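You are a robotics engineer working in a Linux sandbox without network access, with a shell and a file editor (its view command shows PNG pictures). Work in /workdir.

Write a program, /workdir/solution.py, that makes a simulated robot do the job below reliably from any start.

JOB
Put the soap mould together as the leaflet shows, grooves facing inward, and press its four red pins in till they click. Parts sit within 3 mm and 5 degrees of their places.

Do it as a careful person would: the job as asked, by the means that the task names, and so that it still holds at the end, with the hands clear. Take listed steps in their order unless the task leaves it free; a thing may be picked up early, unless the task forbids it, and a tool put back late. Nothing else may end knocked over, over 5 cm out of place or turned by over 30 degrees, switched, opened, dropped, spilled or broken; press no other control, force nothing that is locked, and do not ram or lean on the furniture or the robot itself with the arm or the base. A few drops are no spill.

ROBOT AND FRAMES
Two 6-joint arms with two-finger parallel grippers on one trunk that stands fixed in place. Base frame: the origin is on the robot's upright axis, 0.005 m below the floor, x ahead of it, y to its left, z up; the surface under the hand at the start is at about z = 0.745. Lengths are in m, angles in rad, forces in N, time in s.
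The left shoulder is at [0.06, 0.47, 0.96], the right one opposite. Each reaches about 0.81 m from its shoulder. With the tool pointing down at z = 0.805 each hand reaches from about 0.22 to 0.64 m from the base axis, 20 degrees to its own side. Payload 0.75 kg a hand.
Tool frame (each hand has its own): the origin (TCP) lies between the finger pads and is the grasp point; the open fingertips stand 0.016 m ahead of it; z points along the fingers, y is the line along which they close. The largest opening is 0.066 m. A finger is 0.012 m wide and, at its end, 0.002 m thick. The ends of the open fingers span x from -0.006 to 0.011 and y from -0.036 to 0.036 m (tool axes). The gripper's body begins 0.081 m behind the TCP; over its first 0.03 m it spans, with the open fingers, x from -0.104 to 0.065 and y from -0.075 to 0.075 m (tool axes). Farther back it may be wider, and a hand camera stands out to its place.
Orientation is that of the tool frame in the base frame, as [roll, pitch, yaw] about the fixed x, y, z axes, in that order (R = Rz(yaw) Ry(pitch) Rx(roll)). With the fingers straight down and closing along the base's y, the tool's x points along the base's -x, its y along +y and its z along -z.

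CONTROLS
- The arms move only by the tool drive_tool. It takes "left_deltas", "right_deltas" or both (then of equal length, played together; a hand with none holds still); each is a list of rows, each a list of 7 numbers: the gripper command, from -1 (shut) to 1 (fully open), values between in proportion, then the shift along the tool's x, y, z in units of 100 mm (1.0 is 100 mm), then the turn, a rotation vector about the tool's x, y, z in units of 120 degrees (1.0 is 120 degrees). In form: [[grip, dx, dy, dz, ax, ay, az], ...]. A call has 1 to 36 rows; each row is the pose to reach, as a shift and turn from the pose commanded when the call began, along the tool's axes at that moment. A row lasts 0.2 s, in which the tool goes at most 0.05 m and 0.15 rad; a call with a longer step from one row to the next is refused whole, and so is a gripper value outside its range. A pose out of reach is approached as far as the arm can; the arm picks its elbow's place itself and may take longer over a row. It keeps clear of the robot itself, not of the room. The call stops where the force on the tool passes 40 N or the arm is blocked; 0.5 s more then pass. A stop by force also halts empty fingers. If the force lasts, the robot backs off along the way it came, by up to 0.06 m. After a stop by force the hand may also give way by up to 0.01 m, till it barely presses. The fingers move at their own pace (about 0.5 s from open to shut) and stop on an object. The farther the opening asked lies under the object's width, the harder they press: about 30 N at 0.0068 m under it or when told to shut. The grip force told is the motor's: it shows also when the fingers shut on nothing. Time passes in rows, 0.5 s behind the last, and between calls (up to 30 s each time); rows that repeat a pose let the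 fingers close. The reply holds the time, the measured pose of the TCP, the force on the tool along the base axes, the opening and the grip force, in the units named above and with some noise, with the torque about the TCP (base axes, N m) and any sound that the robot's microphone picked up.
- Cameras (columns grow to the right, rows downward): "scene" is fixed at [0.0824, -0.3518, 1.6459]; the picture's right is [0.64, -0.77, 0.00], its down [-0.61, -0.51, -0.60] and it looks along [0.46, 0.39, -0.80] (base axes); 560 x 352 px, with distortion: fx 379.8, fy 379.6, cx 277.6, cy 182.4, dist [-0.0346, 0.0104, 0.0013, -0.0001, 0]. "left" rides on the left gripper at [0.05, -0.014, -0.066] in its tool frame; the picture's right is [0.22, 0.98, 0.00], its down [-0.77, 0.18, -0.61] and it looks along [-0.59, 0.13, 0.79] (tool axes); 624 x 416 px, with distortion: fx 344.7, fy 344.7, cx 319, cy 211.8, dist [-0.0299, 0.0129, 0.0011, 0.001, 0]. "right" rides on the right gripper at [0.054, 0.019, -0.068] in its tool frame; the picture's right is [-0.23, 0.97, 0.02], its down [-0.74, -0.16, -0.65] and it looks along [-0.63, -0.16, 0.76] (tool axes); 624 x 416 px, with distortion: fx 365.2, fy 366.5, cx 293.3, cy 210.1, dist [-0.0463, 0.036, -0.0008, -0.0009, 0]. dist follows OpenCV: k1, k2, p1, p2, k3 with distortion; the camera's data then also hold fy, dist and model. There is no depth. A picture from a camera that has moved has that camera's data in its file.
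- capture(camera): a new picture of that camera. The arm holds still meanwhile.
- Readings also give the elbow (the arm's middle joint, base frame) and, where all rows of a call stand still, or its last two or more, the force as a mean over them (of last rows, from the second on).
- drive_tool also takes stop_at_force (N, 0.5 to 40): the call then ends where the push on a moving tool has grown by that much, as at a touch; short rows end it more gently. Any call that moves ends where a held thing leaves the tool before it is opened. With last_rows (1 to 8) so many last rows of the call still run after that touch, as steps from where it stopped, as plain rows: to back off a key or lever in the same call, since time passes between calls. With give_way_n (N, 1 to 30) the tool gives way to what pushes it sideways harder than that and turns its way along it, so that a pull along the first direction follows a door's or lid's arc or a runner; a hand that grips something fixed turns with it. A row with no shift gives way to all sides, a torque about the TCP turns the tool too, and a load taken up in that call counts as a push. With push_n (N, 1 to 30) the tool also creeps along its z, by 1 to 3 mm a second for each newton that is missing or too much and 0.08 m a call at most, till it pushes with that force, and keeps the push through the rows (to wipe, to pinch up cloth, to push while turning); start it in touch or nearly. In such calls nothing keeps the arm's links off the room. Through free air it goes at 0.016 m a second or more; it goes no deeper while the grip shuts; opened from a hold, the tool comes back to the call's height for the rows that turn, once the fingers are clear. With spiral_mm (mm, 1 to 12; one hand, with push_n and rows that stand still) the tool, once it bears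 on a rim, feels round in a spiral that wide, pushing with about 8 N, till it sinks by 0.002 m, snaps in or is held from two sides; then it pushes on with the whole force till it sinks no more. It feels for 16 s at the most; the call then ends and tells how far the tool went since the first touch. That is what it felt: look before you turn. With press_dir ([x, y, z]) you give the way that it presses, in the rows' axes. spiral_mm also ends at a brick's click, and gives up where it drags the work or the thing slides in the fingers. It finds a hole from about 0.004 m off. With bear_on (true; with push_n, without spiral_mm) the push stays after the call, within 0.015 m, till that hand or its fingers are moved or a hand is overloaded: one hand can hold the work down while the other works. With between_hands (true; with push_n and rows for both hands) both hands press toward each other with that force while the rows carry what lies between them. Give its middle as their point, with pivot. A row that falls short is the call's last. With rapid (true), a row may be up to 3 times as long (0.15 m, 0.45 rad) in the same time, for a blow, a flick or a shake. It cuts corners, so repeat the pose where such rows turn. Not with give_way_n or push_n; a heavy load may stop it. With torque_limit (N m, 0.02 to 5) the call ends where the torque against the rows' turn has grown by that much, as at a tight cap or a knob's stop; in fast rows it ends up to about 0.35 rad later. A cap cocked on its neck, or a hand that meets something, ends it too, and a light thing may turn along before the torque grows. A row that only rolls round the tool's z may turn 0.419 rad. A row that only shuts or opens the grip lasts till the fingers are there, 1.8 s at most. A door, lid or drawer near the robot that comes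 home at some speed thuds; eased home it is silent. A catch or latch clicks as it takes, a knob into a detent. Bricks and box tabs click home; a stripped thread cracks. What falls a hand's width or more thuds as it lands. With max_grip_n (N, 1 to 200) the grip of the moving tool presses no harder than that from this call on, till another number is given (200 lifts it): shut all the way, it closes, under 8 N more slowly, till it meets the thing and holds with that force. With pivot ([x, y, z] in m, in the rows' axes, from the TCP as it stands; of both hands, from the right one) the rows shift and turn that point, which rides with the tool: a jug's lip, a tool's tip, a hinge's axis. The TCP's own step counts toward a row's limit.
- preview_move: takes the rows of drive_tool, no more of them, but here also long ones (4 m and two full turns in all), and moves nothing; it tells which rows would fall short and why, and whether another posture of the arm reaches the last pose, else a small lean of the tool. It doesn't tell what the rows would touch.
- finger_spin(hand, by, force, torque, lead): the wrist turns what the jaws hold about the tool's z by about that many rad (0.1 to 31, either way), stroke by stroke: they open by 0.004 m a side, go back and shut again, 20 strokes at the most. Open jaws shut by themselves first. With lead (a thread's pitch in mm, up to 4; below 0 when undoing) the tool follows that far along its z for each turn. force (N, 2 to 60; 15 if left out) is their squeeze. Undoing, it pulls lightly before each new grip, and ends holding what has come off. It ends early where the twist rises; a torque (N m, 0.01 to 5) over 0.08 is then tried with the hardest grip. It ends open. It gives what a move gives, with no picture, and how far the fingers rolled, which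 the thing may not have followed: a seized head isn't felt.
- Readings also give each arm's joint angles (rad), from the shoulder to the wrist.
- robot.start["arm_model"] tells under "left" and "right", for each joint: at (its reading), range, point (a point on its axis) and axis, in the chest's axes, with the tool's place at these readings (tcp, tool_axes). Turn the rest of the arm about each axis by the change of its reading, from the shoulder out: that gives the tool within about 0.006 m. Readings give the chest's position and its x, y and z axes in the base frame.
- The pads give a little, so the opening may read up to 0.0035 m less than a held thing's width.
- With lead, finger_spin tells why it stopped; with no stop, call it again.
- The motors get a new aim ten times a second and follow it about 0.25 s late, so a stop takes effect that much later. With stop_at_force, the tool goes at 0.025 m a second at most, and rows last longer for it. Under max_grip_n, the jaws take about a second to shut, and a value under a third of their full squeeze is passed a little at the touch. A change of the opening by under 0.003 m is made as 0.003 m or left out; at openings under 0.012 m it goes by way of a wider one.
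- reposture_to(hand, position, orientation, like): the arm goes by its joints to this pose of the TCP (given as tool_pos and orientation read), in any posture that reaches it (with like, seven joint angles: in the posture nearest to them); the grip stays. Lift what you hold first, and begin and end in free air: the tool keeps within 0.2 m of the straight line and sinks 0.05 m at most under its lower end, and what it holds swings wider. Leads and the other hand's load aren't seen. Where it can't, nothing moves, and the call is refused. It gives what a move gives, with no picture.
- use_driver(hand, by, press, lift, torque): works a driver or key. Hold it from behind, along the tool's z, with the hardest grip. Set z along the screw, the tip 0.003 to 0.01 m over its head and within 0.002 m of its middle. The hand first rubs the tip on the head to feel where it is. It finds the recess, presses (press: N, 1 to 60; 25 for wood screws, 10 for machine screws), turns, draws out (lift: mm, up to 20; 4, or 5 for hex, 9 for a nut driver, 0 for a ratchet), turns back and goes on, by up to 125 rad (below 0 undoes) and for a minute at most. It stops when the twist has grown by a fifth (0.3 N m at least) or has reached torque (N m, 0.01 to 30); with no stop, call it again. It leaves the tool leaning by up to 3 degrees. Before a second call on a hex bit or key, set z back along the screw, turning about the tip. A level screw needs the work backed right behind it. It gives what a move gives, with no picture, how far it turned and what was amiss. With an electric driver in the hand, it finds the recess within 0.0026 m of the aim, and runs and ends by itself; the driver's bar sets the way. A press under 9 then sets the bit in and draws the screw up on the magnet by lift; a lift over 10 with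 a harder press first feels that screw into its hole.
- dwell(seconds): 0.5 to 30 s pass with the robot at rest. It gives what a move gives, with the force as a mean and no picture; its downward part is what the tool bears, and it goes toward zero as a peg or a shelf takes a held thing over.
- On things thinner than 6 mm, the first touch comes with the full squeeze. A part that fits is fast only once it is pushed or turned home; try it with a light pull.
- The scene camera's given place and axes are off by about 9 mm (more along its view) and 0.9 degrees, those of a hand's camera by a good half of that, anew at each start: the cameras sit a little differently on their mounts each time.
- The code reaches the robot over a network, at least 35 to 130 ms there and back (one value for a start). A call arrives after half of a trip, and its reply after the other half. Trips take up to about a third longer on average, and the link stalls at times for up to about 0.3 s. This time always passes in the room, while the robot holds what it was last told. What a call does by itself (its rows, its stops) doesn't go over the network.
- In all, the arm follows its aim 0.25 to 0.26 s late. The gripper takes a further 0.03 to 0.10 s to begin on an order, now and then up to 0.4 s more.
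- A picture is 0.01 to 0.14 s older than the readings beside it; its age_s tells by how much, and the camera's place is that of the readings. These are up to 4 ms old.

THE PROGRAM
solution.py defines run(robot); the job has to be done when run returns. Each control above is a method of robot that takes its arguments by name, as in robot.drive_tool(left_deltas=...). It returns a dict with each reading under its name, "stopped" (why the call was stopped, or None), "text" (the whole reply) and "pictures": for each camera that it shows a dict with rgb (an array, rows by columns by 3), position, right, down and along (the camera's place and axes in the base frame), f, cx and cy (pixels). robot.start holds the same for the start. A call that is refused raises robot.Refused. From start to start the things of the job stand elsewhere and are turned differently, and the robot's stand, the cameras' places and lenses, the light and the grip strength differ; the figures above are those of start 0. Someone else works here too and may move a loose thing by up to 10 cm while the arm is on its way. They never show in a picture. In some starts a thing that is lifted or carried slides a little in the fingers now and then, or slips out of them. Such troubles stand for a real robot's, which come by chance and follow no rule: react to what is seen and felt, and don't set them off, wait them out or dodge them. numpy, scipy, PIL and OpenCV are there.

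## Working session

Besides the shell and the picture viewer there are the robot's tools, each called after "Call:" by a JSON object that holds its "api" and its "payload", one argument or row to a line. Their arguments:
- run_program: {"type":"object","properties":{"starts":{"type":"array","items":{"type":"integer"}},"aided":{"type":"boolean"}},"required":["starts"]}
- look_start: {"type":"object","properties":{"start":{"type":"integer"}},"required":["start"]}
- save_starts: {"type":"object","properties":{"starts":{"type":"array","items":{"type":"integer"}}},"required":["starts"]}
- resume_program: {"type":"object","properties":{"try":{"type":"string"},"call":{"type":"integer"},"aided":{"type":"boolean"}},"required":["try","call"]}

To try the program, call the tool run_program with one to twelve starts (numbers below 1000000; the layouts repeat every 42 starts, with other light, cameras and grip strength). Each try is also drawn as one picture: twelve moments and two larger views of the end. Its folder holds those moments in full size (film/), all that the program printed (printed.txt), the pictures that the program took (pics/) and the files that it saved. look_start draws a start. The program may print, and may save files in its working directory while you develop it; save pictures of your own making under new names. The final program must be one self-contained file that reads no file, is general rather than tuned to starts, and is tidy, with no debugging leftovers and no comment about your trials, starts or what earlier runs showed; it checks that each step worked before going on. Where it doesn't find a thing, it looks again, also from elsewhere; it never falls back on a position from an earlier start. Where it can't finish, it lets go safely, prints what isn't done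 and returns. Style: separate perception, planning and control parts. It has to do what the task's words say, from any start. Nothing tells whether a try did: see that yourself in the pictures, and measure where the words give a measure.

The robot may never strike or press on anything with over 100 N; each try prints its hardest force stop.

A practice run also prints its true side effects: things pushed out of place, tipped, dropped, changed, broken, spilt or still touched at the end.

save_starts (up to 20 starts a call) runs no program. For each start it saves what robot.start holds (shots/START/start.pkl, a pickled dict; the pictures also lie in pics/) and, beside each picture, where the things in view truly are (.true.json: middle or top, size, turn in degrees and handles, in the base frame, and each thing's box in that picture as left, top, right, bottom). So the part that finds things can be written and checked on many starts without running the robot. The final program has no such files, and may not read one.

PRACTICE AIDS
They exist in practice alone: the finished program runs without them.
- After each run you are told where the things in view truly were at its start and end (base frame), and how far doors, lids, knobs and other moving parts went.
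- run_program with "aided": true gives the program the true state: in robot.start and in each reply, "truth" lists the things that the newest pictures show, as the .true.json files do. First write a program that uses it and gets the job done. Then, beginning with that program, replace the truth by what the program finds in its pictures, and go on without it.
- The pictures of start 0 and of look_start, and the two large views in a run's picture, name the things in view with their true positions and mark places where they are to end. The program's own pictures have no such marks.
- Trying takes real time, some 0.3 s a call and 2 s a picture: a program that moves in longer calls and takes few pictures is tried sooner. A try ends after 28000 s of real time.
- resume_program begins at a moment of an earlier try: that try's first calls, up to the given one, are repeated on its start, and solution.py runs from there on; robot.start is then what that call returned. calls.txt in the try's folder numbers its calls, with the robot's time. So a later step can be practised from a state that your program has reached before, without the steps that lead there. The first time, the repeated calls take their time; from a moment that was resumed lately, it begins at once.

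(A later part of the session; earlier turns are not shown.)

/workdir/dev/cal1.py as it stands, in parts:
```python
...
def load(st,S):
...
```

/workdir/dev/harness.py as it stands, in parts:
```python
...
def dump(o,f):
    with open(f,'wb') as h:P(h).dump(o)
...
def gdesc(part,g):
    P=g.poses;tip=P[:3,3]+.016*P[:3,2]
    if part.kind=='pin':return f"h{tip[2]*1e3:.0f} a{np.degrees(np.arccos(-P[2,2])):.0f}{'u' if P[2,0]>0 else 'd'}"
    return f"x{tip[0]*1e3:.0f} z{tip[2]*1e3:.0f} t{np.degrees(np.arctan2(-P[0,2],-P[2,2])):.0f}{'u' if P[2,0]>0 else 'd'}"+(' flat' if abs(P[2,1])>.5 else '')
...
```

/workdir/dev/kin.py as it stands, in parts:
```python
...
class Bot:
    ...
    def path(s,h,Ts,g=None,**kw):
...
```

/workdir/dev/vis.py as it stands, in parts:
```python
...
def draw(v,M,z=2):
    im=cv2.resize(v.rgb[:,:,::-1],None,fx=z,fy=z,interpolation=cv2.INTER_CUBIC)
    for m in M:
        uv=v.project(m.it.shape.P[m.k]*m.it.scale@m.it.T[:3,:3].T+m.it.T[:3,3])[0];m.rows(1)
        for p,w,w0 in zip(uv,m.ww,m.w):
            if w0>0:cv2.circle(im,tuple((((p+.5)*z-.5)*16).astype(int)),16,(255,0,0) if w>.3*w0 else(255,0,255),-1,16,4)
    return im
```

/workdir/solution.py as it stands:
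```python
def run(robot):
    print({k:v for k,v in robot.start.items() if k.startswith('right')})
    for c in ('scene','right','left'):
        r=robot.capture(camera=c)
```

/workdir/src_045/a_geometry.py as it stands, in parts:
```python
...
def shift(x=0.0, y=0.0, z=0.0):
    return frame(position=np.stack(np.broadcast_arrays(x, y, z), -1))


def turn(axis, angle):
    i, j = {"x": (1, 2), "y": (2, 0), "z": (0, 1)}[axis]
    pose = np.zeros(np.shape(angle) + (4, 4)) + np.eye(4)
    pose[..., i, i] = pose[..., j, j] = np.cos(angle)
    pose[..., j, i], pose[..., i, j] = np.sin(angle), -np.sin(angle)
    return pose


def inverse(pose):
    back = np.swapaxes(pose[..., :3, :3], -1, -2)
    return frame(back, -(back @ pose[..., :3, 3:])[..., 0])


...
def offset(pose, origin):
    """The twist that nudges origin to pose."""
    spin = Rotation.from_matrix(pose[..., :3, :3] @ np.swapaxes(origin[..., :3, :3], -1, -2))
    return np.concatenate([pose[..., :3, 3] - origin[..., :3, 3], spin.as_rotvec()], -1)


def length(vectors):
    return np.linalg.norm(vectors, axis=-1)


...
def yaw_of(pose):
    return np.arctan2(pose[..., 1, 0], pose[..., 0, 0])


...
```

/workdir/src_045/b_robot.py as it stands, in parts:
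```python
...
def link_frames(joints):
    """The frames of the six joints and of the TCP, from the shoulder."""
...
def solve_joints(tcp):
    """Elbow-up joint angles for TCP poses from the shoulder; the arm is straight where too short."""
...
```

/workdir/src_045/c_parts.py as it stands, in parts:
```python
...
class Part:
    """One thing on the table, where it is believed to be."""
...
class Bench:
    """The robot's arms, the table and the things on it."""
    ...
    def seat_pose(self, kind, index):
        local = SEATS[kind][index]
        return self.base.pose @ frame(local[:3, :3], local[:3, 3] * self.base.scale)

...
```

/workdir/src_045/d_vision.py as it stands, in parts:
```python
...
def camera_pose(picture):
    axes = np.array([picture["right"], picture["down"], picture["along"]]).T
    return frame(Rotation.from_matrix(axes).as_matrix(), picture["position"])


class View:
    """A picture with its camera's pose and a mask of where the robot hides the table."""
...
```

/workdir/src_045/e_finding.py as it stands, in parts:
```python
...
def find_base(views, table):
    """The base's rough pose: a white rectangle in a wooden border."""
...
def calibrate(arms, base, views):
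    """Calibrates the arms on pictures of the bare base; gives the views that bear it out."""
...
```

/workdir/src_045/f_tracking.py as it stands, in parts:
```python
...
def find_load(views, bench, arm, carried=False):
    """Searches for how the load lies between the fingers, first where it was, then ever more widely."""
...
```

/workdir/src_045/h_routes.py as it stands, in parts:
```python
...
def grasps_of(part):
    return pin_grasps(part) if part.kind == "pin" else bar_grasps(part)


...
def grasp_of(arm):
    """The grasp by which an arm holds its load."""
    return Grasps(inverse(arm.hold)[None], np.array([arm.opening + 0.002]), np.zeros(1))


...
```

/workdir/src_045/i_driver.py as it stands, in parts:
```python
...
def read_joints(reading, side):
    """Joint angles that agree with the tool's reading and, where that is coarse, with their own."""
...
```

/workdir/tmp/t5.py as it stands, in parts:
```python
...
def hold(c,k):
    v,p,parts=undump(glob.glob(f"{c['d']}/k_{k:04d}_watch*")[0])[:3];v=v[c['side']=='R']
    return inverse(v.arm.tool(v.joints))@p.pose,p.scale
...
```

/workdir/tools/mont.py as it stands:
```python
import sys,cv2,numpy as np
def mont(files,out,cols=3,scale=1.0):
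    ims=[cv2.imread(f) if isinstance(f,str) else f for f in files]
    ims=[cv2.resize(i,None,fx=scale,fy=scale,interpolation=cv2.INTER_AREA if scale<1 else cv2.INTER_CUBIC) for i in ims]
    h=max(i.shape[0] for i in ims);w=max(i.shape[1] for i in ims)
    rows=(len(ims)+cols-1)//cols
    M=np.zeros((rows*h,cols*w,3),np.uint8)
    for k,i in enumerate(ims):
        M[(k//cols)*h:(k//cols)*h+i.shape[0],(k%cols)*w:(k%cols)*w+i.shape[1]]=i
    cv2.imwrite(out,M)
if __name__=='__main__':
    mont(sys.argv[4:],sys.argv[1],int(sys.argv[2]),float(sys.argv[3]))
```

```bash
cd /workdir && cp tmp/solution_045.py solution.py && cat src/d_*
```

```text
# ==================================================================================================
# Perception: fitting the models' edges to pictures
# ==================================================================================================

# Log colour to brightness, red against green, and yellow against blue.
OPPONENT = np.array([[1 / 3, 1 / 3, 1 / 3], [1.2, -1.2, 0], [0.5, 0.5, -1]], np.float32)
# Passes of a fit: how many pixels to search across each edge, and the shrinking match widths.
FINE = ((5, (2, 1.5, 1)), (3, (1, 0.8, 0.8)))
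WIDE = ((12, (6, 5, 4, 3, 2)),) + FINE
CAMERA_SLACK = (0.6 * MM, 0.002)  # how far a calibrated camera may be from where it is reckoned

# How materials look: where each of the three tones, taken against the mat, fades in and out.
LOOKS = {"mat": ((-1.0, -0.6, 0.4, 0.7), (-9, -8, -0.16, -0.08), (-0.25, -0.15, 0.15, 0.3)),
         "wall": ((-0.4, 0.5, 8, 9), (-0.1, 0.0, 0.65, 0.85), (0.12, 0.25, 8, 9)),
         "white": ((-0.2, 0.7, 8, 9), (-0.2, -0.1, 0.12, 0.22), (-0.2, -0.1, 0.12, 0.22)),
         "blue": ((-0.8, 0.5, 8, 9), (-9, -8, -0.15, -0.05), (-9, -8, -0.17, -0.08)),
         "block": ((-9, -8, 0.6, 0.9), (0.0, 0.1, 0.65, 0.85), (-0.1, 0.05, 0.6, 0.8)),
         "red": ((-1.6, -1.0, 8, 9), (0.55, 0.85, 8, 9), (-9, -8, 1.5, 2.0))}


def tone(rgb):
    return np.log(np.asarray(rgb, np.float32) + 12) @ OPPONENT.T


TONES = tone(list(COLOURS.values()))


def is_white(tones):
    return length(tones[..., 1:] - TONES[MATERIAL["white"], 1:]) < 0.01


def spread(position, angle):
    """Covariance of a twist that is equally unsure in all directions."""
    return np.diag([position ** 2] * 3 + [angle ** 2] * 3)


def flat_spread(position, yaw, height=0.05 * MM, tilt=1e-4):
    """Covariance of the twist of a thing that stands on a level surface."""
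    return np.diag(np.square([position, position, height, tilt, tilt, yaw]))


def camera_pose(picture):
    axes = np.array([picture["right"], picture["down"], picture["along"]]).T
    return frame(Rotation.from_matrix(axes).as_matrix(), picture["position"])


class View:
    """A picture with its camera's pose and a mask of where the robot hides the table."""

    def __init__(self, picture, arms, arm=None):
        self.rgb = np.ascontiguousarray(picture["rgb"], np.uint8)
        self.focal = np.array([picture["f"], picture.get("fy", picture["f"])])
        self.centre = np.array([picture["cx"], picture["cy"]])
        self.distortion = np.array(picture.get("dist", np.zeros(5)))
        self.arm, self.reckoned = arm, camera_pose(picture)
        self.postures = {each: (each.joints, each.opening) for each in arms}
        self.reckon()

    @property
    def joints(self):
        return self.postures[self.arm][0]

    def reckon(self):
        """Works out the camera's pose and the mask from the arms' present calibration."""
        self.pose = self.reckoned = self.arm.camera(self.joints) if self.arm else self.reckoned
        self.hidden = np.zeros(self.rgb.shape[:2], np.uint8)
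        for arm, posture in self.postures.items():
            self.hide(arm, *posture)
        self.hidden = cv2.dilate(self.hidden, np.ones((7, 7), np.uint8))
        self.hidden[:2] = self.hidden[-2:] = self.hidden[:, :2] = self.hidden[:, -2:] = 1

    def hide(self, arm, joints, opening):
        tool, heights = arm.tool(joints), np.linspace(FINGER[0, 0], FINGER[-1, 0], 16)
        for finger in finger_points(opening, heights):
            pixels, depth = self.project(apply(tool, finger).reshape(4, -1, 3))
            for k in range(len(heights) - 1):
                corners = pixels[:, k:k + 2][depth[:, k:k + 2] > 0.004]
                if len(corners) > 2:
                    hull = cv2.convexHull(np.round(corners).astype(np.int32))
                    cv2.fillConvexPoly(self.hidden, hull, 1)
                    cv2.polylines(self.hidden, [hull], True, 1, 7 if arm is self.arm else 1)
        if arm is not self.arm:
            centres, radii = arm.balls(joints, opening)
            body = apply(inverse(tool), centres)[:, 2] < -0.065
            for pixel, depth, radius in zip(*self.project(centres[body]), radii[body]):
                if depth > radius:
                    size = 1.1 * radius * self.focal[0] / depth
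                    cv2.circle(self.hidden, (int(pixel[0]), int(pixel[1])), int(size), 1, -1)

    def pixels(self, local):
        """Where points given in the camera's frame fall in the picture."""
        depth = np.maximum(local[..., 2], 1e-3)
        x, y = local[..., 0] / depth, local[..., 1] / depth
        k1, k2, p1, p2, k3 = self.distortion
        r = np.minimum(x * x + y * y, 1.8)
        gain, near = 1 + r * (k1 + r * (k2 + r * k3)), r < 1.8
        bent = np.stack([x * gain + near * (2 * p1 * x * y + p2 * (r + 2 * x * x)),
                         y * gain + near * (p1 * (r + 2 * y * y) + 2 * p2 * x * y)], -1)
        return bent * self.focal + self.centre

    def project(self, points):
        local = (points - self.pose[:3, 3]) @ self.pose[:3, :3]
        return self.pixels(local), local[..., 2]

    def shows(self, pixels):
        rows, columns = self.hidden.shape
        u = np.clip(pixels[..., 0] + 0.5, 0, columns - 1).astype(int)
        v = np.clip(pixels[..., 1] + 0.5, 0, rows - 1).astype(int)
        return self.hidden[v, u] == 0

    def cover(self, parts):
        """A mask of where some parts lie in the picture."""
        mask = np.zeros(self.hidden.shape, np.float32)
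        for pixels, depth in (self.project(part.corners) for part in parts):
            if depth.min() > 0.02:
                cv2.fillConvexPoly(mask, cv2.convexHull(np.int32(pixels)), 1)
        return mask

    def colours(self, pixels):
        return cv2.remap(self.rgb, pixels.astype(np.float32), None, cv2.INTER_LINEAR,
                         borderMode=cv2.BORDER_REPLICATE).astype(np.float32)

    def likeness(self, material):
        """How much each pixel looks like a material, from 0 to 1."""
        tones = tone(cv2.GaussianBlur(self.rgb, (0, 0), 2 if material == "mat" else 0.6))
        tint = self.arm.tint if self.arm else 0
        tones[..., 1] -= tint / 2  # as likely the camera's as the mat's own
        pallor = max(tint / 2 - 0.02, 0)
        green = tones[::4, ::4][(tones[::4, ::4, 1] < pallor - 0.1) & (self.hidden[::4, ::4] == 0)]
        tones -= (np.median(green, 0) if len(green) > 200 else TONES[MATERIAL["mat"]]) * [1, 0, 0.6]
        tones[..., 1] -= pallor * (material == "mat")
        tones[self.rgb[..., 0] > 244, 1:] += 0.13 * (material == "wall")  # overexposed wood looks pale
        fades = [np.interp(tones[..., k], bounds, (0, 1, 1, 0)) for k, bounds in enumerate(LOOKS[material])]
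        return np.prod(fades, 0, np.float32)


def cast_rays(eye, rays, parts):
    """How far each ray goes till it meets a part, and the tone expected there."""
    reach, tones = np.full(len(rays), np.inf), np.tile(TONES[MATERIAL["mat"]], (len(rays), 1))
    for part in parts:
        shape, axes = part.shape, part.pose[:3, :3]
        origin, local = (eye - part.pose[:3, 3]) @ axes / part.scale, rays @ axes / part.scale + 1e-12
        near = np.nonzero(box_entry(origin, local, shape.low, shape.high)[0] < reach)[0]
        if not len(near):
            continue
        entry, by_axis = box_entry(origin, local[near, None], shape.boxes[:, 0], shape.boxes[:, 1])
        first = np.nonzero(entry.min(1) < reach[near])[0]
        box, hit = entry[first].argmin(1), near[first]
        reach[hit], axis = entry[first, box], by_axis[first, box].argmax(1)
        level = origin[axis] + local[hit, axis] * reach[hit]
        recessed = (level > shape.low[axis] + 1e-4) & (level < shape.high[axis] - 1e-4)
        tones[hit] = TONES[shape.materials[box]]
        tones[hit, 0] -= (np.abs(axes[2, axis]) < 0.5) * (0.5 + 0.35 * recessed)
    return reach, tones


class Trace:
    """A part's visible edge samples in one view, with the picture's edges found across them."""

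    def __init__(self, view, part, scene, radius):
        self.view, self.part, self.radius = view, part, radius
        eye = view.pose[:3, 3]
        blockers = [p for p in scene if p is not part] + ([] if part.kind == "pin" else [part])
        rows = part.shape.outline(apply(inverse(part.pose), eye) / part.scale)
        points = apply(part.pose, rows[:, :3] * part.scale)
        pixels, depth = view.project(points)
        tangents, rays = rows[:, 3:6] @ part.pose[:3, :3].T, unit(points - eye)
        across = np.cross(tangents, rays)
        keep = np.nonzero(view.shows(pixels) & (depth > 0.02) & (length(across) > 0.25))[0]
        if len(keep):
            keep = keep[cast_rays(eye, rays[keep], blockers)[0] > length(points[keep] - eye) - 0.6 * MM]
        self.count = len(keep)
        if not self.count:
            return
        rows, points, rays, across = rows[keep], points[keep], rays[keep], across[keep]
        aside = unit(across) * 1.5 / view.focal[0]
        left, right = np.split(cast_rays(eye, np.r_[rays + aside, rays - aside], blockers)[1], 2)
        paint = rows[:, 7].astype(int)
        left[paint != UNPAINTED] = TONES[paint[paint != UNPAINTED]]
        self.local, self.origin = rows[:, :3], pixels[keep]
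        self.weight = rows[:, 6] * length(across) * (length(left - right) > 0.05)
        self.weight[is_white(left) & is_white(right)] *= 0.5
        along = unit(view.project(points + 1e-4 * tangents[keep])[0] - self.origin)
        coarseness = np.maximum(part.shape.softness * view.focal[0] / depth[keep, None], 1)
        self.normal = along[:, ::-1] * [1, -1] / coarseness
        self.find_edges(along * coarseness, left[:, None], right[:, None], paint == MATERIAL["steel"])

    def find_edges(self, along, left, right, mirrors):
        """Rates colour steps across each sample by how well they agree with the expected step."""
        steps = span(self.radius + 2, 0.5)
        line = self.origin[:, None] + along[:, None, ::-1] * [1, -1] * steps[:, None]
        profile = sum(self.view.colours(line + k * along[:, None]) for k in (-0.8, 0, 0.8)) / 3
        after, before = (profile[:, 4:] + profile[:, 3:-1]) / 2, (profile[:, :-4] + profile[:, 1:-3]) / 2
        step = after - before
        if mirrors.any():  # steel has no colour of its own: any sharp step counts, and no smooth one
            step[mirrors] = 1.5 * (step[mirrors] - cv2.GaussianBlur(step[mirrors], (0, 1), 3))
        change = (2 * step / (after + before + 24)) @ OPPONENT.T
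        size = length(change) + 1e-6
        expected, least = left - right, 0.0
        if self.part.kind == "pin":  # it is glossy, and may show against anything
            expected, least = (left - tone(before)) * [0.25, 1, 1], np.where(mirrors, 1, 0.25)[:, None]
        agreement = np.clip(((change * unit(expected)).sum(2) / size - 0.1) / 0.6, least, 1)
        response = agreement * size ** 2 / (size ** 2 + 0.01) * self.view.shows(line[:, 2:-2])
        self.response = response[:, 1:-1]
        slope = length(step)
        a, b, c = slope[:, :-2], slope[:, 1:-1], slope[:, 2:]
        peak = (b > a) & (b >= c)
        place = np.where(peak, steps[3:-3] + 0.25 * (a - c) / np.minimum(a - 2 * b + c, -1e-6), 999)
        best = np.argsort(-self.response * peak, axis=1)[:, :4]
        self.strength = np.take_along_axis(self.response * peak, best, 1)
        self.place = np.take_along_axis(place, best, 1)

    def match(self, width):
        """Pairs each sample with an edge; gives the misses in pixels and how much each counts."""
        view = self.view
        self.points = apply(self.part.pose, self.local * self.part.scale)
        pixels, depth = view.project(self.points)
        misses = ((pixels - self.origin) * self.normal).sum(1)[:, None] - self.place
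        belief = self.strength * np.exp(-0.5 * np.minimum((misses / width) ** 2, 60))
        best = np.arange(self.count), belief.argmax(1)
        slant = (self.points - view.pose[:3, 3]) @ view.pose[:3, :2] / depth[:, None]
        pull = np.c_[self.normal, -(self.normal * slant).sum(1)] * (view.focal[0] / depth)[:, None]
        self.pull = pull @ view.pose[:3, :3].T
        return misses[best], self.weight * belief[best] ** 2 / (belief.sum(1) + 0.05)

    def slopes(self, pivot):
        """How the last misses change when the part moves by a twist about the pivot."""
        return np.c_[self.pull, np.cross(self.points - pivot, self.pull)]


def trace_all(views, parts, scene, radius):
    traces = (Trace(view, part, scene, radius) for view in views for part in parts)
    return [trace for trace in traces if trace.count]


@dataclass
class Fit:
    """How well the pictures bear out a fit."""
    traces: list
    information: np.ndarray  # from the pictures alone, on the twists of the groups, then the views

    def evidence(self, *parts, width=1.0):
        """The weight of the edge samples that were found, and of all that should show."""
        traces = [t for t in self.traces if not parts or t.part in parts]
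        return sum(t.match(width)[1].sum() for t in traces), sum(t.weight.sum() for t in traces)

    def quality(self, *parts):
        found, expected = self.evidence(*parts)
        return found / (expected + 15)


def fit(views, scene, groups=(), fixed=(), passes=FINE, slack=CAMERA_SLACK):
    """Adjusts the views' poses and those of some groups of parts until the edges agree.

    A group is a list of parts that move as one, with the covariance of its first part's twist.
    The fixed parts only serve to place the cameras; the scene's parts may hide others.
    """
    slot = {part: k for k, (parts, _) in enumerate(groups) for part in parts}
    movers = [parts[0] for parts, _ in groups] + list(views)
    homes = [parts[0].pose for parts, _ in groups] + [view.reckoned for view in views]
    priors = np.linalg.inv([covariance for _, covariance in groups] + [spread(*slack)] * len(views))
    blocks = np.arange(6 * len(movers)).reshape(-1, 6)
    for radius, widths in passes:
        traces = trace_all(views, [*slot, *fixed], scene, radius)
        for width in widths:
            normal, push = np.zeros((blocks.size, blocks.size)), np.zeros(blocks.size)
            for trace in traces:
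                miss, weight = trace.match(width)
                slopes, block = -trace.slopes(trace.view.pose[:3, 3]), blocks[movers.index(trace.view)]
                if trace.part in slot:
                    k = slot[trace.part]
                    slopes = np.c_[slopes, trace.slopes(movers[k].pose[:3, 3])]
                    block = np.r_[block, blocks[k]]
                weighted = slopes.T * weight / width ** 2
                normal[np.ix_(block, block)] += weighted @ slopes
                push[block] -= weighted @ miss
            information = normal.copy()
            strays = offset(np.array([mover.pose for mover in movers]), np.array(homes))
            for block, prior, stray in zip(blocks, priors, strays):
                normal[np.ix_(block, block)] += prior
                push[block] -= prior @ stray
            twists = np.linalg.solve(normal, push).reshape(-1, 6)
            for (parts, _), twist in zip(groups, twists):
                move_together(parts, nudge(parts[0].pose, twist))
            for view, twist in zip(views, twists[len(groups):]):
                view.pose = nudge(view.pose, twist)
    return Fit(traces, information)


def move_together(parts, pose):
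    """Gives the first part this pose, and carries the others along."""
    motion = pose @ inverse(parts[0].pose)
    for part in parts[1:]:
        part.pose = motion @ part.pose
    parts[0].pose = pose


def best_twist(views, parts, scene, twists, pivot, radius, blur=2):
    """Of many small twists of some parts about a pivot, the one that lays most edges on edges."""
    traces = trace_all(views, parts, scene, radius)
    if not traces:
        return np.zeros(6)
    for trace in traces:
        trace.match(1.0)
    slopes = np.concatenate([trace.slopes(pivot) for trace in traces])
    response = np.concatenate([trace.response * trace.weight[:, None] for trace in traces])
    stride = 1 + len(slopes) * len(twists) // 4_000_000
    slopes, response = slopes[::stride], response[::stride].astype(np.float32)
    response = cv2.GaussianBlur(cv2.dilate(response, np.ones((1, 2 * blur + 1))), (4 * blur + 1, 1), blur)
    response[:, [0, -1]] = 0
    column = np.clip(2 * (twists @ slopes.T + radius) + 0.5, 0, response.shape[1] - 1).astype(np.int16)
    modesty = 1 - 0.08 * length(twists / (np.abs(twists).max(0) + 1e-3))
    return twists[(response[np.arange(len(slopes)), column].sum(1) * modesty).argmax()]
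```

```bash
cd /workdir && cat src/g_*; cat dev/load.py; cat runs/045_start38/pics/1170_left.json; ls runs/045_start38/pics/*.png | xargs -n1 basename | sort -n | head -60 | tr '\n' ' '
```

```text
# ==================================================================================================
# Planning: ways through free air, and places to look from
# ==================================================================================================

ELBOW_ROOM = 0.025  # kept from everything in free air
JOINT_PACE = np.array([1.6, 1.6, 1.3, 1.0, 1.0, 1.0])  # relative time that a radian takes


def travel(start, goal):
    return length((goal - start) * JOINT_PACE)


def gap_between(first, second):
    """The gap between two sets of balls, or between each pair of many."""
    (a, a_radii), (b, b_radii) = first, second
    squares = (a * a).sum(-1)[..., :, None] + (b * b).sum(-1)[..., None, :] - 2 * a @ b.swapaxes(-1, -2)
    return (np.sqrt(np.abs(squares)) - a_radii[:, None] - b_radii).min((-1, -2))


def rooms(bench, arm, joints):
    """In each posture, the room to the things, over the table, to the arm's post and the other arm."""
    centres, radii = balls = arm.balls(joints, loaded=True)
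    shoulder = arm.mount[:3, 3]
    aloft = (centres[..., 2] - radii).min(-1) - bench.table - WALL_HEIGHT * MM  # over things unknown
    off_post = (box_distance(centres, shoulder * [1, 1, 0], shoulder) - radii).min(-1) - POST_RADIUS
    apart = gap_between(balls, bench.other(arm).balls(loaded=True))
    return np.stack([bench.clearance(*balls), aloft, off_post, apart], -1)


def joint_path(corners, step):
    legs = [np.linspace(a, b, int(travel(a, b) / step) + 2)[1:] for a, b in zip(corners, corners[1:])]
    return np.vstack([corners[0], *legs])


def plan_transit(bench, arm, goal):
    """Postures by way of which the arm gets to the goal without touching anything, or None."""
    start, lift = arm.joints, np.array([0, -1, 0, 0, 0, 0])
    ends, vias = rooms(bench, arm, np.array([start, goal])), [[]]
    for amount in (0.08, 0.16, 0.3, 0.5):
        first, last = start + amount * lift, goal + amount * lift
        vias += [[first], [last], [(first + last) / 2], [first, last]]
        for waist in (start[0], goal[0], 0):
            vias.append([first, np.r_[waist, REST[1:3], (start + goal)[3:] / 2], last])
    scatter = np.random.default_rng(0).normal(size=(40, 6)) * [0.3, 0.3, 0.3, 0.6, 0.4, 0.6]
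    vias += [[start + 0.1 * lift, (start + goal) / 2 + 0.3 * lift + s, goal + 0.1 * lift] for s in scatter]
    tools = arm.tool(np.array([start, goal]))
    backward, inward, upward = tools @ shift(z=-0.07), shift(-0.05, 0, 0.05) @ tools, shift(z=0.07) @ tools
    exits = arm.solve(np.array([backward, inward, upward]))
    vias += [[first, last] for first in (start, *exits[:, 0]) for last in (*exits[:, 1], goal)]
    vias += [[first, REST + 1.5 * s, last] for first, last in exits[:2] for s in scatter]
    ways = [np.array([start, *(np.clip(q, JOINT_LOW, JOINT_HIGH) for q in via), goal]) for via in vias]
    widening = 0.06 / (1 + bench.setbacks) ** 2  # of the room with the travel, from an end that is tight
    for way in sorted(ways, key=lambda way: travel(way[:-1], way[1:]).sum()):
        path = joint_path(way, 0.06)
        needed = (ends[:, None] + widening * travel(way[[0, -1], None], path)[..., None]).min(0)
        if (rooms(bench, arm, path) > np.minimum(needed, ELBOW_ROOM) - 0.003).all():
            return way
    return None


def plan_retreat(bench, arm):
    """The pose to which an open hand draws back from the other hand's load."""
    angle, distance = grid(np.arange(-45, 46, 15) * DEG, (0.05, 0.07, 0.09, 0.11)).T
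    goals, halfway = (arm.tool() @ shift(far * np.sin(angle), 0, -far * np.cos(angle))
                      for far in (distance, distance / 3))
    other, postures = bench.other(arm), arm.solve(goals)
    free = np.minimum(rooms(bench, arm, postures).min(1), ELBOW_ROOM)
    free += np.minimum(gap_between(arm.balls(arm.solve(halfway)), other.balls()), 0.01)
    merit = free + np.minimum(joint_margin(postures), 0.05) - 0.01 * np.abs(angle) - 0.05 * distance
    return goals[merit.argmax()]


def viewpoints(arm, target, distances, slants):
    """Postures from which the camera has the target in the part of its picture that is free."""
    bearings = [(distance, slant, azimuth) for distance in distances for slant in np.multiply(slants, DEG)
                for azimuth in np.linspace(0, 2 * np.pi, int(24 * np.sin(slant)) + 1, endpoint=False)]
    distance, slant, azimuth = np.array(bearings).T[..., None]
    cameras = (shift(*target) @ turn("z", azimuth) @ turn("y", slant + np.pi) @ shift(z=-distance)
               @ turn("z", np.arange(0, 360, 20) * DEG) @ turn("x", -0.25))
    joints = arm.solve(cameras.reshape(-1, 4, 4) @ inverse(arm.eye))
    return joints[joint_margin(joints) > 0.1]


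def first_free(bench, arm, postures, others=()):
    """The first of these postures that has room, also when the other arm takes some other postures."""
    other, blocked = bench.other(arm), []
    for batch in np.array_split(postures, len(postures) // 40 + 1):
        x, y, _ = arm.tool(batch)[:, :3, 3].T
        free = (rooms(bench, arm, batch).min(1) > 1.2 * ELBOW_ROOM) & (x < 0.72) & (np.abs(y) < 0.6)
        for joints in others:
            free &= gap_between(arm.balls(batch), other.balls(joints, loaded=True)) > ELBOW_ROOM
        for posture in batch[free]:
            if all(travel(posture, each) > 0.8 for each in blocked):
                if not other.load or plan_transit(bench, arm, posture) is not None:
                    return posture
                blocked.append(posture)
    raise Setback(f"the {arm.side} hand finds no place to look from")


def plan_look(bench, arm, target, distance, earlier=()):
    """A handy posture to look down on a target, from another direction than the earlier views."""
    postures = viewpoints(arm, target, (distance, 1.3 * distance), (0, 12, 24, 36, 48))
    sight = arm.camera(postures)[:, :3, 3] - target
    cost = 0.3 * travel(arm.joints, postures) - 3 * unit(sight)[:, 2] + 2 * length(sight) / distance
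    for view in earlier:
        cost += 4 * np.maximum(0.55 - length(unit(sight) - unit(view.pose[:3, 3] - target)), 0)
    return first_free(bench, arm, postures[np.argsort(cost + 2 * bench.whim(len(cost)))])


def levers(points, pivot):
    """How each point moves (3 x 6) with a twist about the pivot."""
    return np.array([np.c_[np.eye(3), np.cross(point - pivot, np.eye(3))] for point in points])


def plan_watch(bench, arm, others, part=None):
    """A posture from which to measure best where a part is; by default, the other hand's load.

    The other arm will take the given postures; the first of them is the one that matters most.
    """
    holder, lens = bench.other(arm), View(arm.picture, [arm], arm)
    part = part or Part(holder.load.kind, holder.tool(others[0]) @ holder.hold, holder.load.scale)
    scene = [other for other in bench.resting if other is not part]
    rows = part.shape.outline(np.array([1.0, 0, 1]))
    rows = rows[np.linspace(0, len(rows) - 1, 36).astype(int)]
    points, tangents = apply(part.pose, rows[:, :3] * part.scale), rows[:, 3:6] @ part.pose[:3, :3].T
    postures = viewpoints(arm, part.middle, (0.15, 0.19, 0.24, 0.3, 0.38), (15, 30, 42, 54, 64, 73))
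    cameras = arm.camera(postures)
    local, rays = apply(inverse(cameras), points), cameras[:, None, :3, 3] - points
    pixels, directions, distances = lens.pixels(local), unit(rays), length(rays)
    shows = np.all([lens.shows(pixels + step) for step in grid((-12, 12), (-12, 12))], 0)
    for centre, radius in zip(*holder.balls(others[0])):
        along = np.clip((directions * (centre - points)).sum(-1), 0, distances)
        shows &= length(points + along[..., None] * directions - centre) > 1.15 * radius
    for k, point in enumerate(points):
        shows[:, k] &= cast_rays(point, directions[:, k], scene)[0] > distances[:, k]
    normals = np.cross(tangents, directions) * (shows / (0.002 * distances))[..., None]
    slopes = np.einsum("nka,kai->nki", normals, levers(points, part.pose[:3, 3]))
    prior = hold_spread(holder.tool(others[0]), part)
    covariance = np.linalg.inv(slopes.swapaxes(1, 2) @ slopes + np.linalg.inv(prior))
    marks = levers(apply(part.pose, part.marks[:-1]), part.pose[:3, 3]) * [[1], [1], [0.6]]
    variance = np.einsum("mai,nij,maj->nm", marks, covariance, marks, optimize=True)
    sight = directions.mean(1)
    grazing = np.maximum(0.5 - np.abs(sight @ part.pose[:3, 1]), 0) * (part.kind != "pin")
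    grazing += 1.5 * np.maximum(0.42 - sight[:, 2], 0)  # against the room's edges
    grazing += 3 * np.maximum(0.62 - sight[:, 2], 0) * (part.kind == "long divider")  # white on white
    cost = np.sqrt(variance.max(1)) / MM + grazing - 0.4 * shows.mean(1)
    cost += 0.025 * travel(arm.joints, postures)
    if bench.setbacks:  # from another side than before
        cost += np.maximum(0.6 - length(sight - unit(arm.lookout - part.middle)), 0)
    posture = first_free(bench, arm, postures[np.argsort(cost + 2 * bench.whim(len(cost)))], others)
    k = np.argmin(length(postures - posture)); note(" watcher", np.sqrt(variance[k].max()) / MM, shows[k].mean(), rays[k].mean(0) @ part.pose[:3, :3] / MM)  #DBG
    return posture


def plan_calibration(bench, arm, count):
    """Postures that show the base and together tell most about the arm's errors, in a handy order."""
    middle = bench.base.middle
    postures = viewpoints(arm, middle, (0.2, 0.27, 0.36), (0, 15, 30, 45))
    centres, radii = arm.balls(postures)
    safe = (centres[..., 2] - radii).min(1) > bench.table + 0.11
    safe &= (apply(inverse(bench.base.pose), centres)[..., 1] + radii).max(1) < 0.1
    postures = postures[safe & (np.abs(postures[:, 3]) < 1.6)]
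    postures = postures[rooms(bench, arm, postures).min(1) > 0.05]
    errors, cameras = arm.errors, arm.camera(postures)
    changed = [motion @ cameras for motion in (*shift(*0.03 * np.eye(3)), turn("z", 0.03))]
    changed.append(frame(cameras[:, :3, :3], middle + 1.03 * (cameras[:, :3, 3] - middle)))
    for change in np.diag(ERROR_SPREAD):
        arm.set_errors(errors + change)
        changed.append(arm.camera(postures))
    arm.set_errors(errors)
    slopes = [offset(poses, cameras) / np.repeat(CAMERA_SLACK, 3) for poses in changed]
    gains = np.einsum("ink,jnk,n->nij", slopes, slopes, 0.25 / length(cameras[:, :3, 3] - middle))
    known, chosen = np.eye(len(slopes)), []
    for _ in range(count):
        worth = np.linalg.slogdet(known + gains)[1]
        worth[chosen] = -np.inf
        chosen.append(worth.argmax())
        known += gains[chosen[-1]]
    chosen.sort(key=lambda k: postures[k, 5])
    trip = [postures[chosen.pop(0)]]
    while chosen:
        trip.append(postures[chosen.pop(travel(trip[-1], postures[chosen]).argmin())])
    return trip
import sys,pickle,glob,time,os;sys.path[:0]=['/workdir/dev','/workdir/tools']
from mont import mont
for _f in sorted(glob.glob('/workdir/src/[a-z]_*.py')):exec(compile(open(_f).read(),_f,'exec'))
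np.set_printoptions(linewidth=200,suppress=True,precision=2)
import harness
from harness import note,draw,checkpoint,keep,undump,dump,records
harness.G=globals()
NAMES={'long mould wall':'long wall','short mould wall':'short wall','long divider':'long divider','short divider':'short divider','locking pin':'pin','pin block':'block','divider holder':'holder','mould base':'base','soap mould leaflet':'leaflet'}
SHAPES["guard"]=Shape().add_solid((1000,200,260),"white")
def truth_of(d,upto=1e9):
    T={}
    for c,n,kw,r in records(d):
        if c>upto:break
        for t in r.get('truth') or []:
            if not any(k[0]==t['name'] and length(np.subtract(k[1],t['centre']))<.004 for k in T):T[(t['name'],tuple(t['centre']))]=t
    return list(T.values())
def true_parts(d,base):
    T=truth_of(d);b=[t for t in T if t['name']=='mould base'][0]
    f=lambda t:shift(*t['centre'][:2],t['foot_top_z'][0])@turn('z',t['yaw']*DEG)
    M=base.pose@inverse(f(b));out=[]
    for t in T:
        p=Part(NAMES[t['name']],M@f(t),base.scale);p.t=t;p.c=apply(M,t['centre']);out.append(p)
    return out
def surveys():
    for f in sorted(glob.glob('/workdir/runs/0*_*/ck_*survey.pkl')):
        j=undump(f)
        if len(j.cal)>10:yield os.path.dirname(f),j
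class Friction:pass
Part.checked=False
def plan_pic(j,views,area=None,step=0.001,parts=None):
    b=j.bench;area=WORKSPACE if area is None else area
    top=TopView(b.table+0.015,step,area);im=np.uint8(top.blend(views,lambda v:v.rgb.astype(np.float32)))[:,:,::-1].copy()
    for p in parts or b.parts:
        for box in (p.shape.boxes if p.kind=='pin' else [(p.shape.low,p.shape.high)]):
            c=apply(p.pose,grid(*zip(*box))*p.scale)[:,:2]
            cv2.polylines(im,[cv2.convexHull(np.int32((c-area[0])/step))],True,(255,0,255))
    return np.ascontiguousarray(im.swapaxes(0,1)[::-1,::-1])
Bench.setbacks=0;Bench.dice=np.random.default_rng(0)
def quiet():globals()['note']=lambda *a:0
Bench.fence=np.array([0.2,-0.98,0]),0.62
Arm.failures=0
Bench.homes={}
Part.pushes=[]
Arm.tint=0
Part.askew=False
Arm.lookout=np.zeros(3)
{"position": [0.2439, -0.0344, 0.9748], "right": [-0.2056, -0.4588, -0.8644], "down": [-0.7617, 0.6295, -0.1529], "along": [0.6143, 0.6271, -0.479], "f": 324.9, "cx": 321.3, "cy": 215.3, "fy": 324.5, "dist": [-0.031, 0.0045, -0.0025, -0.0006, 0], "model": "radial", "age_s": 0.027}000_left.png 000_right.png 000_scene.png 001_left.png 002_right.png 003_scene.png 006_scene.png 008_left.png 011_left.png 013_left.png 016_left.png 018_left.png 021_left.png 023_left.png 026_left.png 028_left.png 031_left.png 033_left.png 038_right.png 040_right.png 042_right.png 045_right.png 047_right.png 049_right.png 052_right.png 054_right.png 057_right.png 059_right.png 061_right.png 064_scene.png 066_left.png 068_left.png 071_left.png 073_left.png 075_left.png 077_left.png 081_right.png 083_right.png 086_right.png 088_right.png 090_right.png 092_right.png 097_left.png 099_left.png 109_left.png 110_right.png 113_left.png 114_right.png 120_left.png 121_right.png 129_left.png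 130_right.png 134_left.png 135_right.png 140_left.png 141_right.png 143_left.png 145_left.png 154_left.png 155_right.png 
```

Call:
{"api": "save_starts", "payload": {
  "starts": [38]
}}

```text
shots/38: start.pkl, pics/000_scene.true.json, pics/000_right.true.json, pics/000_left.true.json
```

```bash
cd /workdir && sed -n 1,75p src/e_*; grep -n "^def \|^class " src/e_* src/a_*;  ls runs/045_start38/pics/*.png | xargs -n1 basename | sort -n | tail -60 | tr '\n' ' '
```

```text
# ==================================================================================================
# Perception: finding things on the table, and calibrating the arms
# ==================================================================================================

WORKSPACE = np.array([[0.16, -0.72], [0.86, 0.72]])  # the part of the table that the arms can reach


class TopView:
    """A level plane laid out as a grid, with x along its rows."""

    def __init__(self, height, step, area=WORKSPACE):
        self.height, self.step, self.corner = height, step, area[0]
        xs, ys = (np.arange(low, high, step) for low, high in area.T)
        self.points = grid(xs, ys, [height]).reshape(len(xs), len(ys), 3).swapaxes(0, 1)

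    def layers(self, views, image_of):
        """Each view's image laid on the plane, and where it shows the plane at all."""
        for view in views:
            pixels = view.project(self.points)[0].astype(np.float32)
            yield cv2.remap(image_of(view), pixels, None, cv2.INTER_LINEAR), view.shows(pixels)

    def blend(self, views, image_of, doubt=1e-3):
        total, count = 0, doubt
        for layer, shows in self.layers(views, image_of):
            shows = shows.reshape(shows.shape + (1,) * (layer.ndim - 2))
            total, count = total + layer * shows, count + shows
        return (total / count).astype(np.float32)

    def likeness(self, views, material):
        return self.blend(views, lambda view: view.likeness(material), doubt=0.3)

    def on_table(self, bench):
        inside = np.zeros(self.points.shape[:2], np.uint8)
        cv2.fillConvexPoly(inside, np.int32((bench.outline - self.corner) / self.step), 1)
        return cv2.dilate(inside, np.ones((int(0.03 / self.step),) * 2)) > 0

    def vacant(self, bench):
        """Where the plane lies outside the things that are known."""
        known = [part for part in bench.resting if part.kind != "holder"]
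        return np.all([part.distance(self.points) > 0.002 for part in known], 0)

    def scan(self, layer, template, yaws, count=1, spacing=0.01):
        """The best (score, pose) pairs for a template, which scores means of the layer over boxes."""
        rows, columns = layer.shape[:2]
        finds = []
        for yaw in yaws:
            spin = turn("z", -yaw)[:2, :2]
            corners = grid((0, columns), (0, rows)) @ spin.T
            start, size = corners.min(0), np.ptp(corners, axis=0).astype(int)
            turned = cv2.warpAffine(layer, np.c_[spin, -start], tuple(size))

            def mean(size_x, size_y, x=0.0, y=0.0):
                box = tuple(int(side / self.step / 2) * 2 + 1 for side in (size_x, size_y))
                return np.roll(cv2.blur(turned, box), (-round(y / self.step), -round(x / self.step)), (0, 1))

            score = template(mean)
            for _ in range(min(count, 6)):
                _, best, _, (u, v) = cv2.minMaxLoc(score)
                x, y = ((u, v) + start) @ spin * self.step + self.corner
                finds.append((best, shift(x, y, self.height) @ turn("z", yaw)))
                along, across = int(0.1 / self.step), int(spacing / self.step)
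                score[max(v - across, 0):v + across + 1, max(u - along, 0):u + along] = -np.inf
        return distinct(finds, count, spacing)


def distinct(finds, count, spacing):
    """The best of some (score, pose) pairs, leaving out those that lie along a better one."""
    kept = []
    for score, pose in sorted(finds, key=lambda find: -find[0]):
        apart = (np.abs(inverse(other) @ pose) for _, other in kept)
        double = any(d[0, 3] < 0.1 and d[1, 3] < spacing and d[1, 0] < 0.25 for d in apart)
        if len(kept) < count and not double:
            kept.append((score, pose))
    return kept

src/e_finding.py:8:class TopView:
src/e_finding.py:66:def distinct(finds, count, spacing):
src/e_finding.py:77:def find_base(views, table):
src/e_finding.py:98:def sight_base(view, base, reach):
src/e_finding.py:114:def adjust_arms(arms, base, sightings):
src/e_finding.py:141:def calibrate(arms, base, views):
src/e_finding.py:158:def find_tint(views, base):
src/e_finding.py:169:def find_outline(views, bench):
src/e_finding.py:179:def find_fence(outline):
src/e_finding.py:188:def find_leaflet(views, bench):
src/e_finding.py:201:def closest_views(views, part, count):
src/e_finding.py:209:def try_pose(views, parts, scene, covariance, twists=None):
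src/e_finding.py:220:def sliding_twists(pose, along, across, yaw, lean=0.0):
src/e_finding.py:227:def slot_lean(part):
src/e_finding.py:232:def in_holder(part):
src/e_finding.py:236:def lacking(bench, kind):
src/e_finding.py:240:def has_room(guess, other):
src/e_finding.py:250:def adopt(bench, guesses, least):
src/e_finding.py:260:def bar_template(size_x, size_y):
src/e_finding.py:269:def guess_bars(views, bench, kind, floor=0.0, rolls=(0,)):
src/e_finding.py:295:def guess_attitudes(views, bench, kind, middle):
src/e_finding.py:316:def guess_fallen(views, bench, kind):
src/e_finding.py:331:def part_spread(part):
src/e_finding.py:343:def find_heads(views, bench, heights, count):
src/e_finding.py:357:def guess_shafts(views, bench, head, slopes):
src/e_finding.py:369:def guess_pins(views, bench):
src/e_finding.py:381:def edge_mark(views, part, scene=()):
src/e_finding.py:387:def place_holder(views, bench):
src/e_finding.py:399:def colour_misfit(masks, part):
src/e_finding.py:413:def find_bars(views, bench, kinds, floor):
src/e_finding.py:430:def find_stock(views, bench):
src/a_geometry.py:23:class Setback(Exception):
src/a_geometry.py:31:def frame(rotation=np.eye(3), position=(0, 0, 0)):
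src/a_geometry.py:38:def shift(x=0.0, y=0.0, z=0.0):
src/a_geometry.py:42:def turn(axis, angle):
src/a_geometry.py:50:def inverse(pose):
src/a_geometry.py:55:def apply(pose, points):
src/a_geometry.py:63:def nudge(pose, twist):
src/a_geometry.py:70:def offset(pose, origin):
src/a_geometry.py:76:def length(vectors):
src/a_geometry.py:80:def unit(vectors):
src/a_geometry.py:84:def grid(*axes):
src/a_geometry.py:89:def span(reach, step):
src/a_geometry.py:95:def yaw_of(pose):
src/a_geometry.py:99:def batches(count, size):
src/a_geometry.py:104:def box_distance(points, low, high):
src/a_geometry.py:112:def box_entry(origin, rays, low, high):
1093_right.png 1096_left.png 1106_left.png 1107_right.png 1110_left.png 1111_right.png 1116_left.png 1117_right.png 1120_left.png 1121_right.png 1123_left.png 1124_right.png 1136_left.png 1137_right.png 1140_left.png 1141_right.png 1146_left.png 1147_right.png 1156_left.png 1157_right.png 1159_right.png 1161_right.png 1170_left.png 1171_right.png 1174_left.png 1176_left.png 1178_left.png 1182_left.png 1183_right.png 1185_left.png 1187_left.png 1189_left.png 1193_left.png 1194_right.png 1197_left.png 1199_left.png 1201_left.png 1204_left.png 1205_right.png 1207_left.png 1209_left.png 1211_left.png 1215_left.png 1216_right.png 1218_left.png 1220_left.png 1222_left.png 1226_left.png 1227_right.png 1230_left.png 1232_left.png 1234_left.png 1237_left.png 1238_right.png 1240_left.png 1242_left.png 1244_left.png 1247_left.png 1248_right.png 1252_left.png 
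```

```bash
cd /workdir && sed -n 198,260p src/e_* && cat > tmp/r38.py <<'E'
exec(open('/workdir/dev/load.py').read())
import json
D='runs/045_start38/pics/'
def pic(f):
    p=json.load(open(D+f+'.json'));p['rgb']=cv2.imread(D+f+'.png')[:,:,::-1];return p
start=pickle.load(open('shots/38/start.pkl','rb'))
arms=[]
for side,f in zip(SIDES,('001_left','002_right')):
    tool=shift(*SHOULDER[side])@link_frames(read_joints(start,side))[-1];p=pic(f)
    arms.append(Arm(side,inverse(tool)@camera_pose(p),p))
A=dict(zip(SIDES,arms))
def pose_arm(f):
    a=A[f.split('_')[1]];a.joints=solve_joints(inverse(shift(*SHOULDER[a.side]))@camera_pose(pic(f))@inverse(a.nominal_eye));return a
def view(f):
    if 'scene' in f:return View(pic(f),arms)
    return View(pic(f),arms,pose_arm(f))
names=sorted((os.path.basename(f)[:-4] for f in glob.glob(D+'*.png')),key=lambda s:int(s.split('_')[0]))
rng=lambda a,b:[n for n in names if a<=int(n.split('_')[0])<=b]
bench=Bench(arms,.745)
for a in arms:a.joints=a.rest
bench.base=find_base([view('003_scene'),view('006_scene')],.745)
V=[]
for n in rng(8,61):
    for a in arms:a.joints=a.rest
    V.append(view(n))
V=calibrate(arms,bench.base,V);bench.table=bench.base.pose[2,3]
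print(len(V),bench.base.pose[:3,3],yaw_of(bench.base.pose)/DEG,bench.base.scale)
bench.parts=[bench.base]
for kind in SEATS:
    for k in range(len(SEATS[kind])):
        p=Part(kind,bench.seat_pose(kind,k),bench.base.scale,k);p.checked=True
        if kind=='short divider':print(k,p.middle)
        if (kind,k)!=('short divider',2):bench.parts.append(p)
R=A['right']
q=read_joints({'right_tool_pos': [0.3433, -0.2035, 0.8448], 'right_orientation': [-3.122, 0.667, -3.117],'right_joint angles': [1.031, 0.232, 0.0, 2.246, -1.152, 0.623, 1.974]},'right')
M=bench.base.pose@inverse(shift(.397,.124,.746-.0103)@turn('z',-87*DEG))
d=Part('short divider',M@shift(.402,-.223,.83-.0185)@turn('z',176*DEG),bench.base.scale)
R.load,R.hold,R.opening=d,inverse(R.tool(q))@d.pose,.0018;bench.parts.append(d)
print(harness.gdesc(d,grasp_of(R)[0]),R.hold[:3,3]/MM,R.hold[:3,1])
G_=grasps_of(d);k=length(offset(G_.poses,inverse(R.hold))*[1,1,1,.05,.05,.05]).argmin();R.hold=inverse(G_.poses[k]);print(harness.gdesc(d,G_[k]))
pose_arm('1171_right');W=[view('1170_left'),view('1171_right')];d.pose=R.tool()@R.hold
dump((W,bench),'tmp/r38.pkl')
t=time.time();print(find_load(W,bench,R,True),time.time()-t)
cv2.imwrite('tmp/a.png',np.hstack([draw(v,bench.parts,mask=True) for v in W]))
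E
export OPENBLAS_NUM_THREADS=1; python tmp/r38.py
```

```text
    return Part("leaflet", foot @ turn("x", -LEAFLET_LEAN) @ shift(y=LEAFLET[1] / 2 * MM), 1.0)


def closest_views(views, part, count):
    """The views that show most of a part."""
    points = apply(part.pose, part.balls()[:, :3])
    worth = [(view.shows(pixels) * (depth > 0.03) / length(points - view.pose[:3, 3])).mean()
             for view in views for pixels, depth in [view.project(points)]]
    return [views[k] for k in np.argsort(worth)[::-1][:count] if worth[k] > 0]


def try_pose(views, parts, scene, covariance, twists=None):
    """Fits a guess at the pose of some parts, leaving the views as they are; gives its quality."""
    poses, pose = [view.pose for view in views], parts[0].pose
    if twists is not None:
        move_together(parts, nudge(pose, best_twist(views, parts, scene, twists, pose[:3, 3], 24)))
    quality = fit(views, scene, [(parts, covariance)]).quality()
    for view, pose in zip(views, poses):
        view.pose = pose
    return quality


def sliding_twists(pose, along, across, yaw, lean=0.0):
    """All combinations of some steps along a pose, across it, round it and about a divider's top edge."""
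    steps = grid(along, across, [0], span(lean, 0.05), [0], yaw)
    steps[:, 1] += steps[:, 3] * DIVIDER_HEIGHT * MM
    return apply(turn("z", yaw_of(pose)), steps.reshape(-1, 3)).reshape(-1, 6)


def slot_lean(part):
    """How far a part may lean because it stands loosely in the holder."""
    return 0.15 * ("divider" in part.kind and part.pose[2, 2] > 0.9)


def in_holder(part):
    return slot_lean(part) > 0 and not part.askew


def lacking(bench, kind):
    return len(SEATS.get(kind, [None])) - sum(part.kind == kind for part in bench.parts)


def has_room(guess, other):
    """Whether a part can be where it is guessed to be, given a thing that is known."""
    if other.kind == "leaflet":  # its foot looks like a leaning bar
        return not guess.askew or other.distance(guess.middle) > 0.015
    crosswise = guess.askew and abs(guess.pose[:3, 0] @ other.pose[:3, 0]) < 0.5
    if other.kind == "holder" or other.seat is not None and crosswise and guess.quality > 0.6:
        return True  # slots and notches let them into each other
    return guess.gap_to(other) > -min(0.6 * guess.size.min(), 0.003 if guess.askew else 0.005)


def adopt(bench, guesses, least):
    """Takes on the best of some (quality, part) guesses, as far as they are lacking and have room."""
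    note("guesses", guesses[0][1].kind if guesses else "", np.sort([q for q, _ in guesses])[::-1][:12] * 100)  #DBG
    for quality, part in sorted(guesses, key=lambda guess: -guess[0]):
        part.quality = quality
        if quality > least and lacking(bench, part.kind):
            if all(has_room(part, other) for other in bench.resting):
                bench.parts.append(part)


def bar_template(size_x, size_y):
   0    0.0 base 0.922 [387.5 158.3 761.8]
   0    0.0 cal 22 13 13 1.312 0.972
   0    0.0 cal 22 22 22 1.060 0.965
   0    0.0 cal 22 22 22 1.073 0.965
22 [0.4  0.13 0.73] -86.62136080806147 0.9650449689466379
0 [0.39 0.19 0.77]
1 [0.39 0.15 0.77]
2 [0.4  0.11 0.77]
3 [0.4  0.07 0.77]
x55 z16 t35d [-36.73  -0.85  60.47] [-0.01 -1.   -0.02]
x56 z15 t35d
   0    0.0  load 0.052 0.125 [6.8 -0.3 5.0 -13.8 0.1 -5.0] 1.800
False 2.4794418811798096
```

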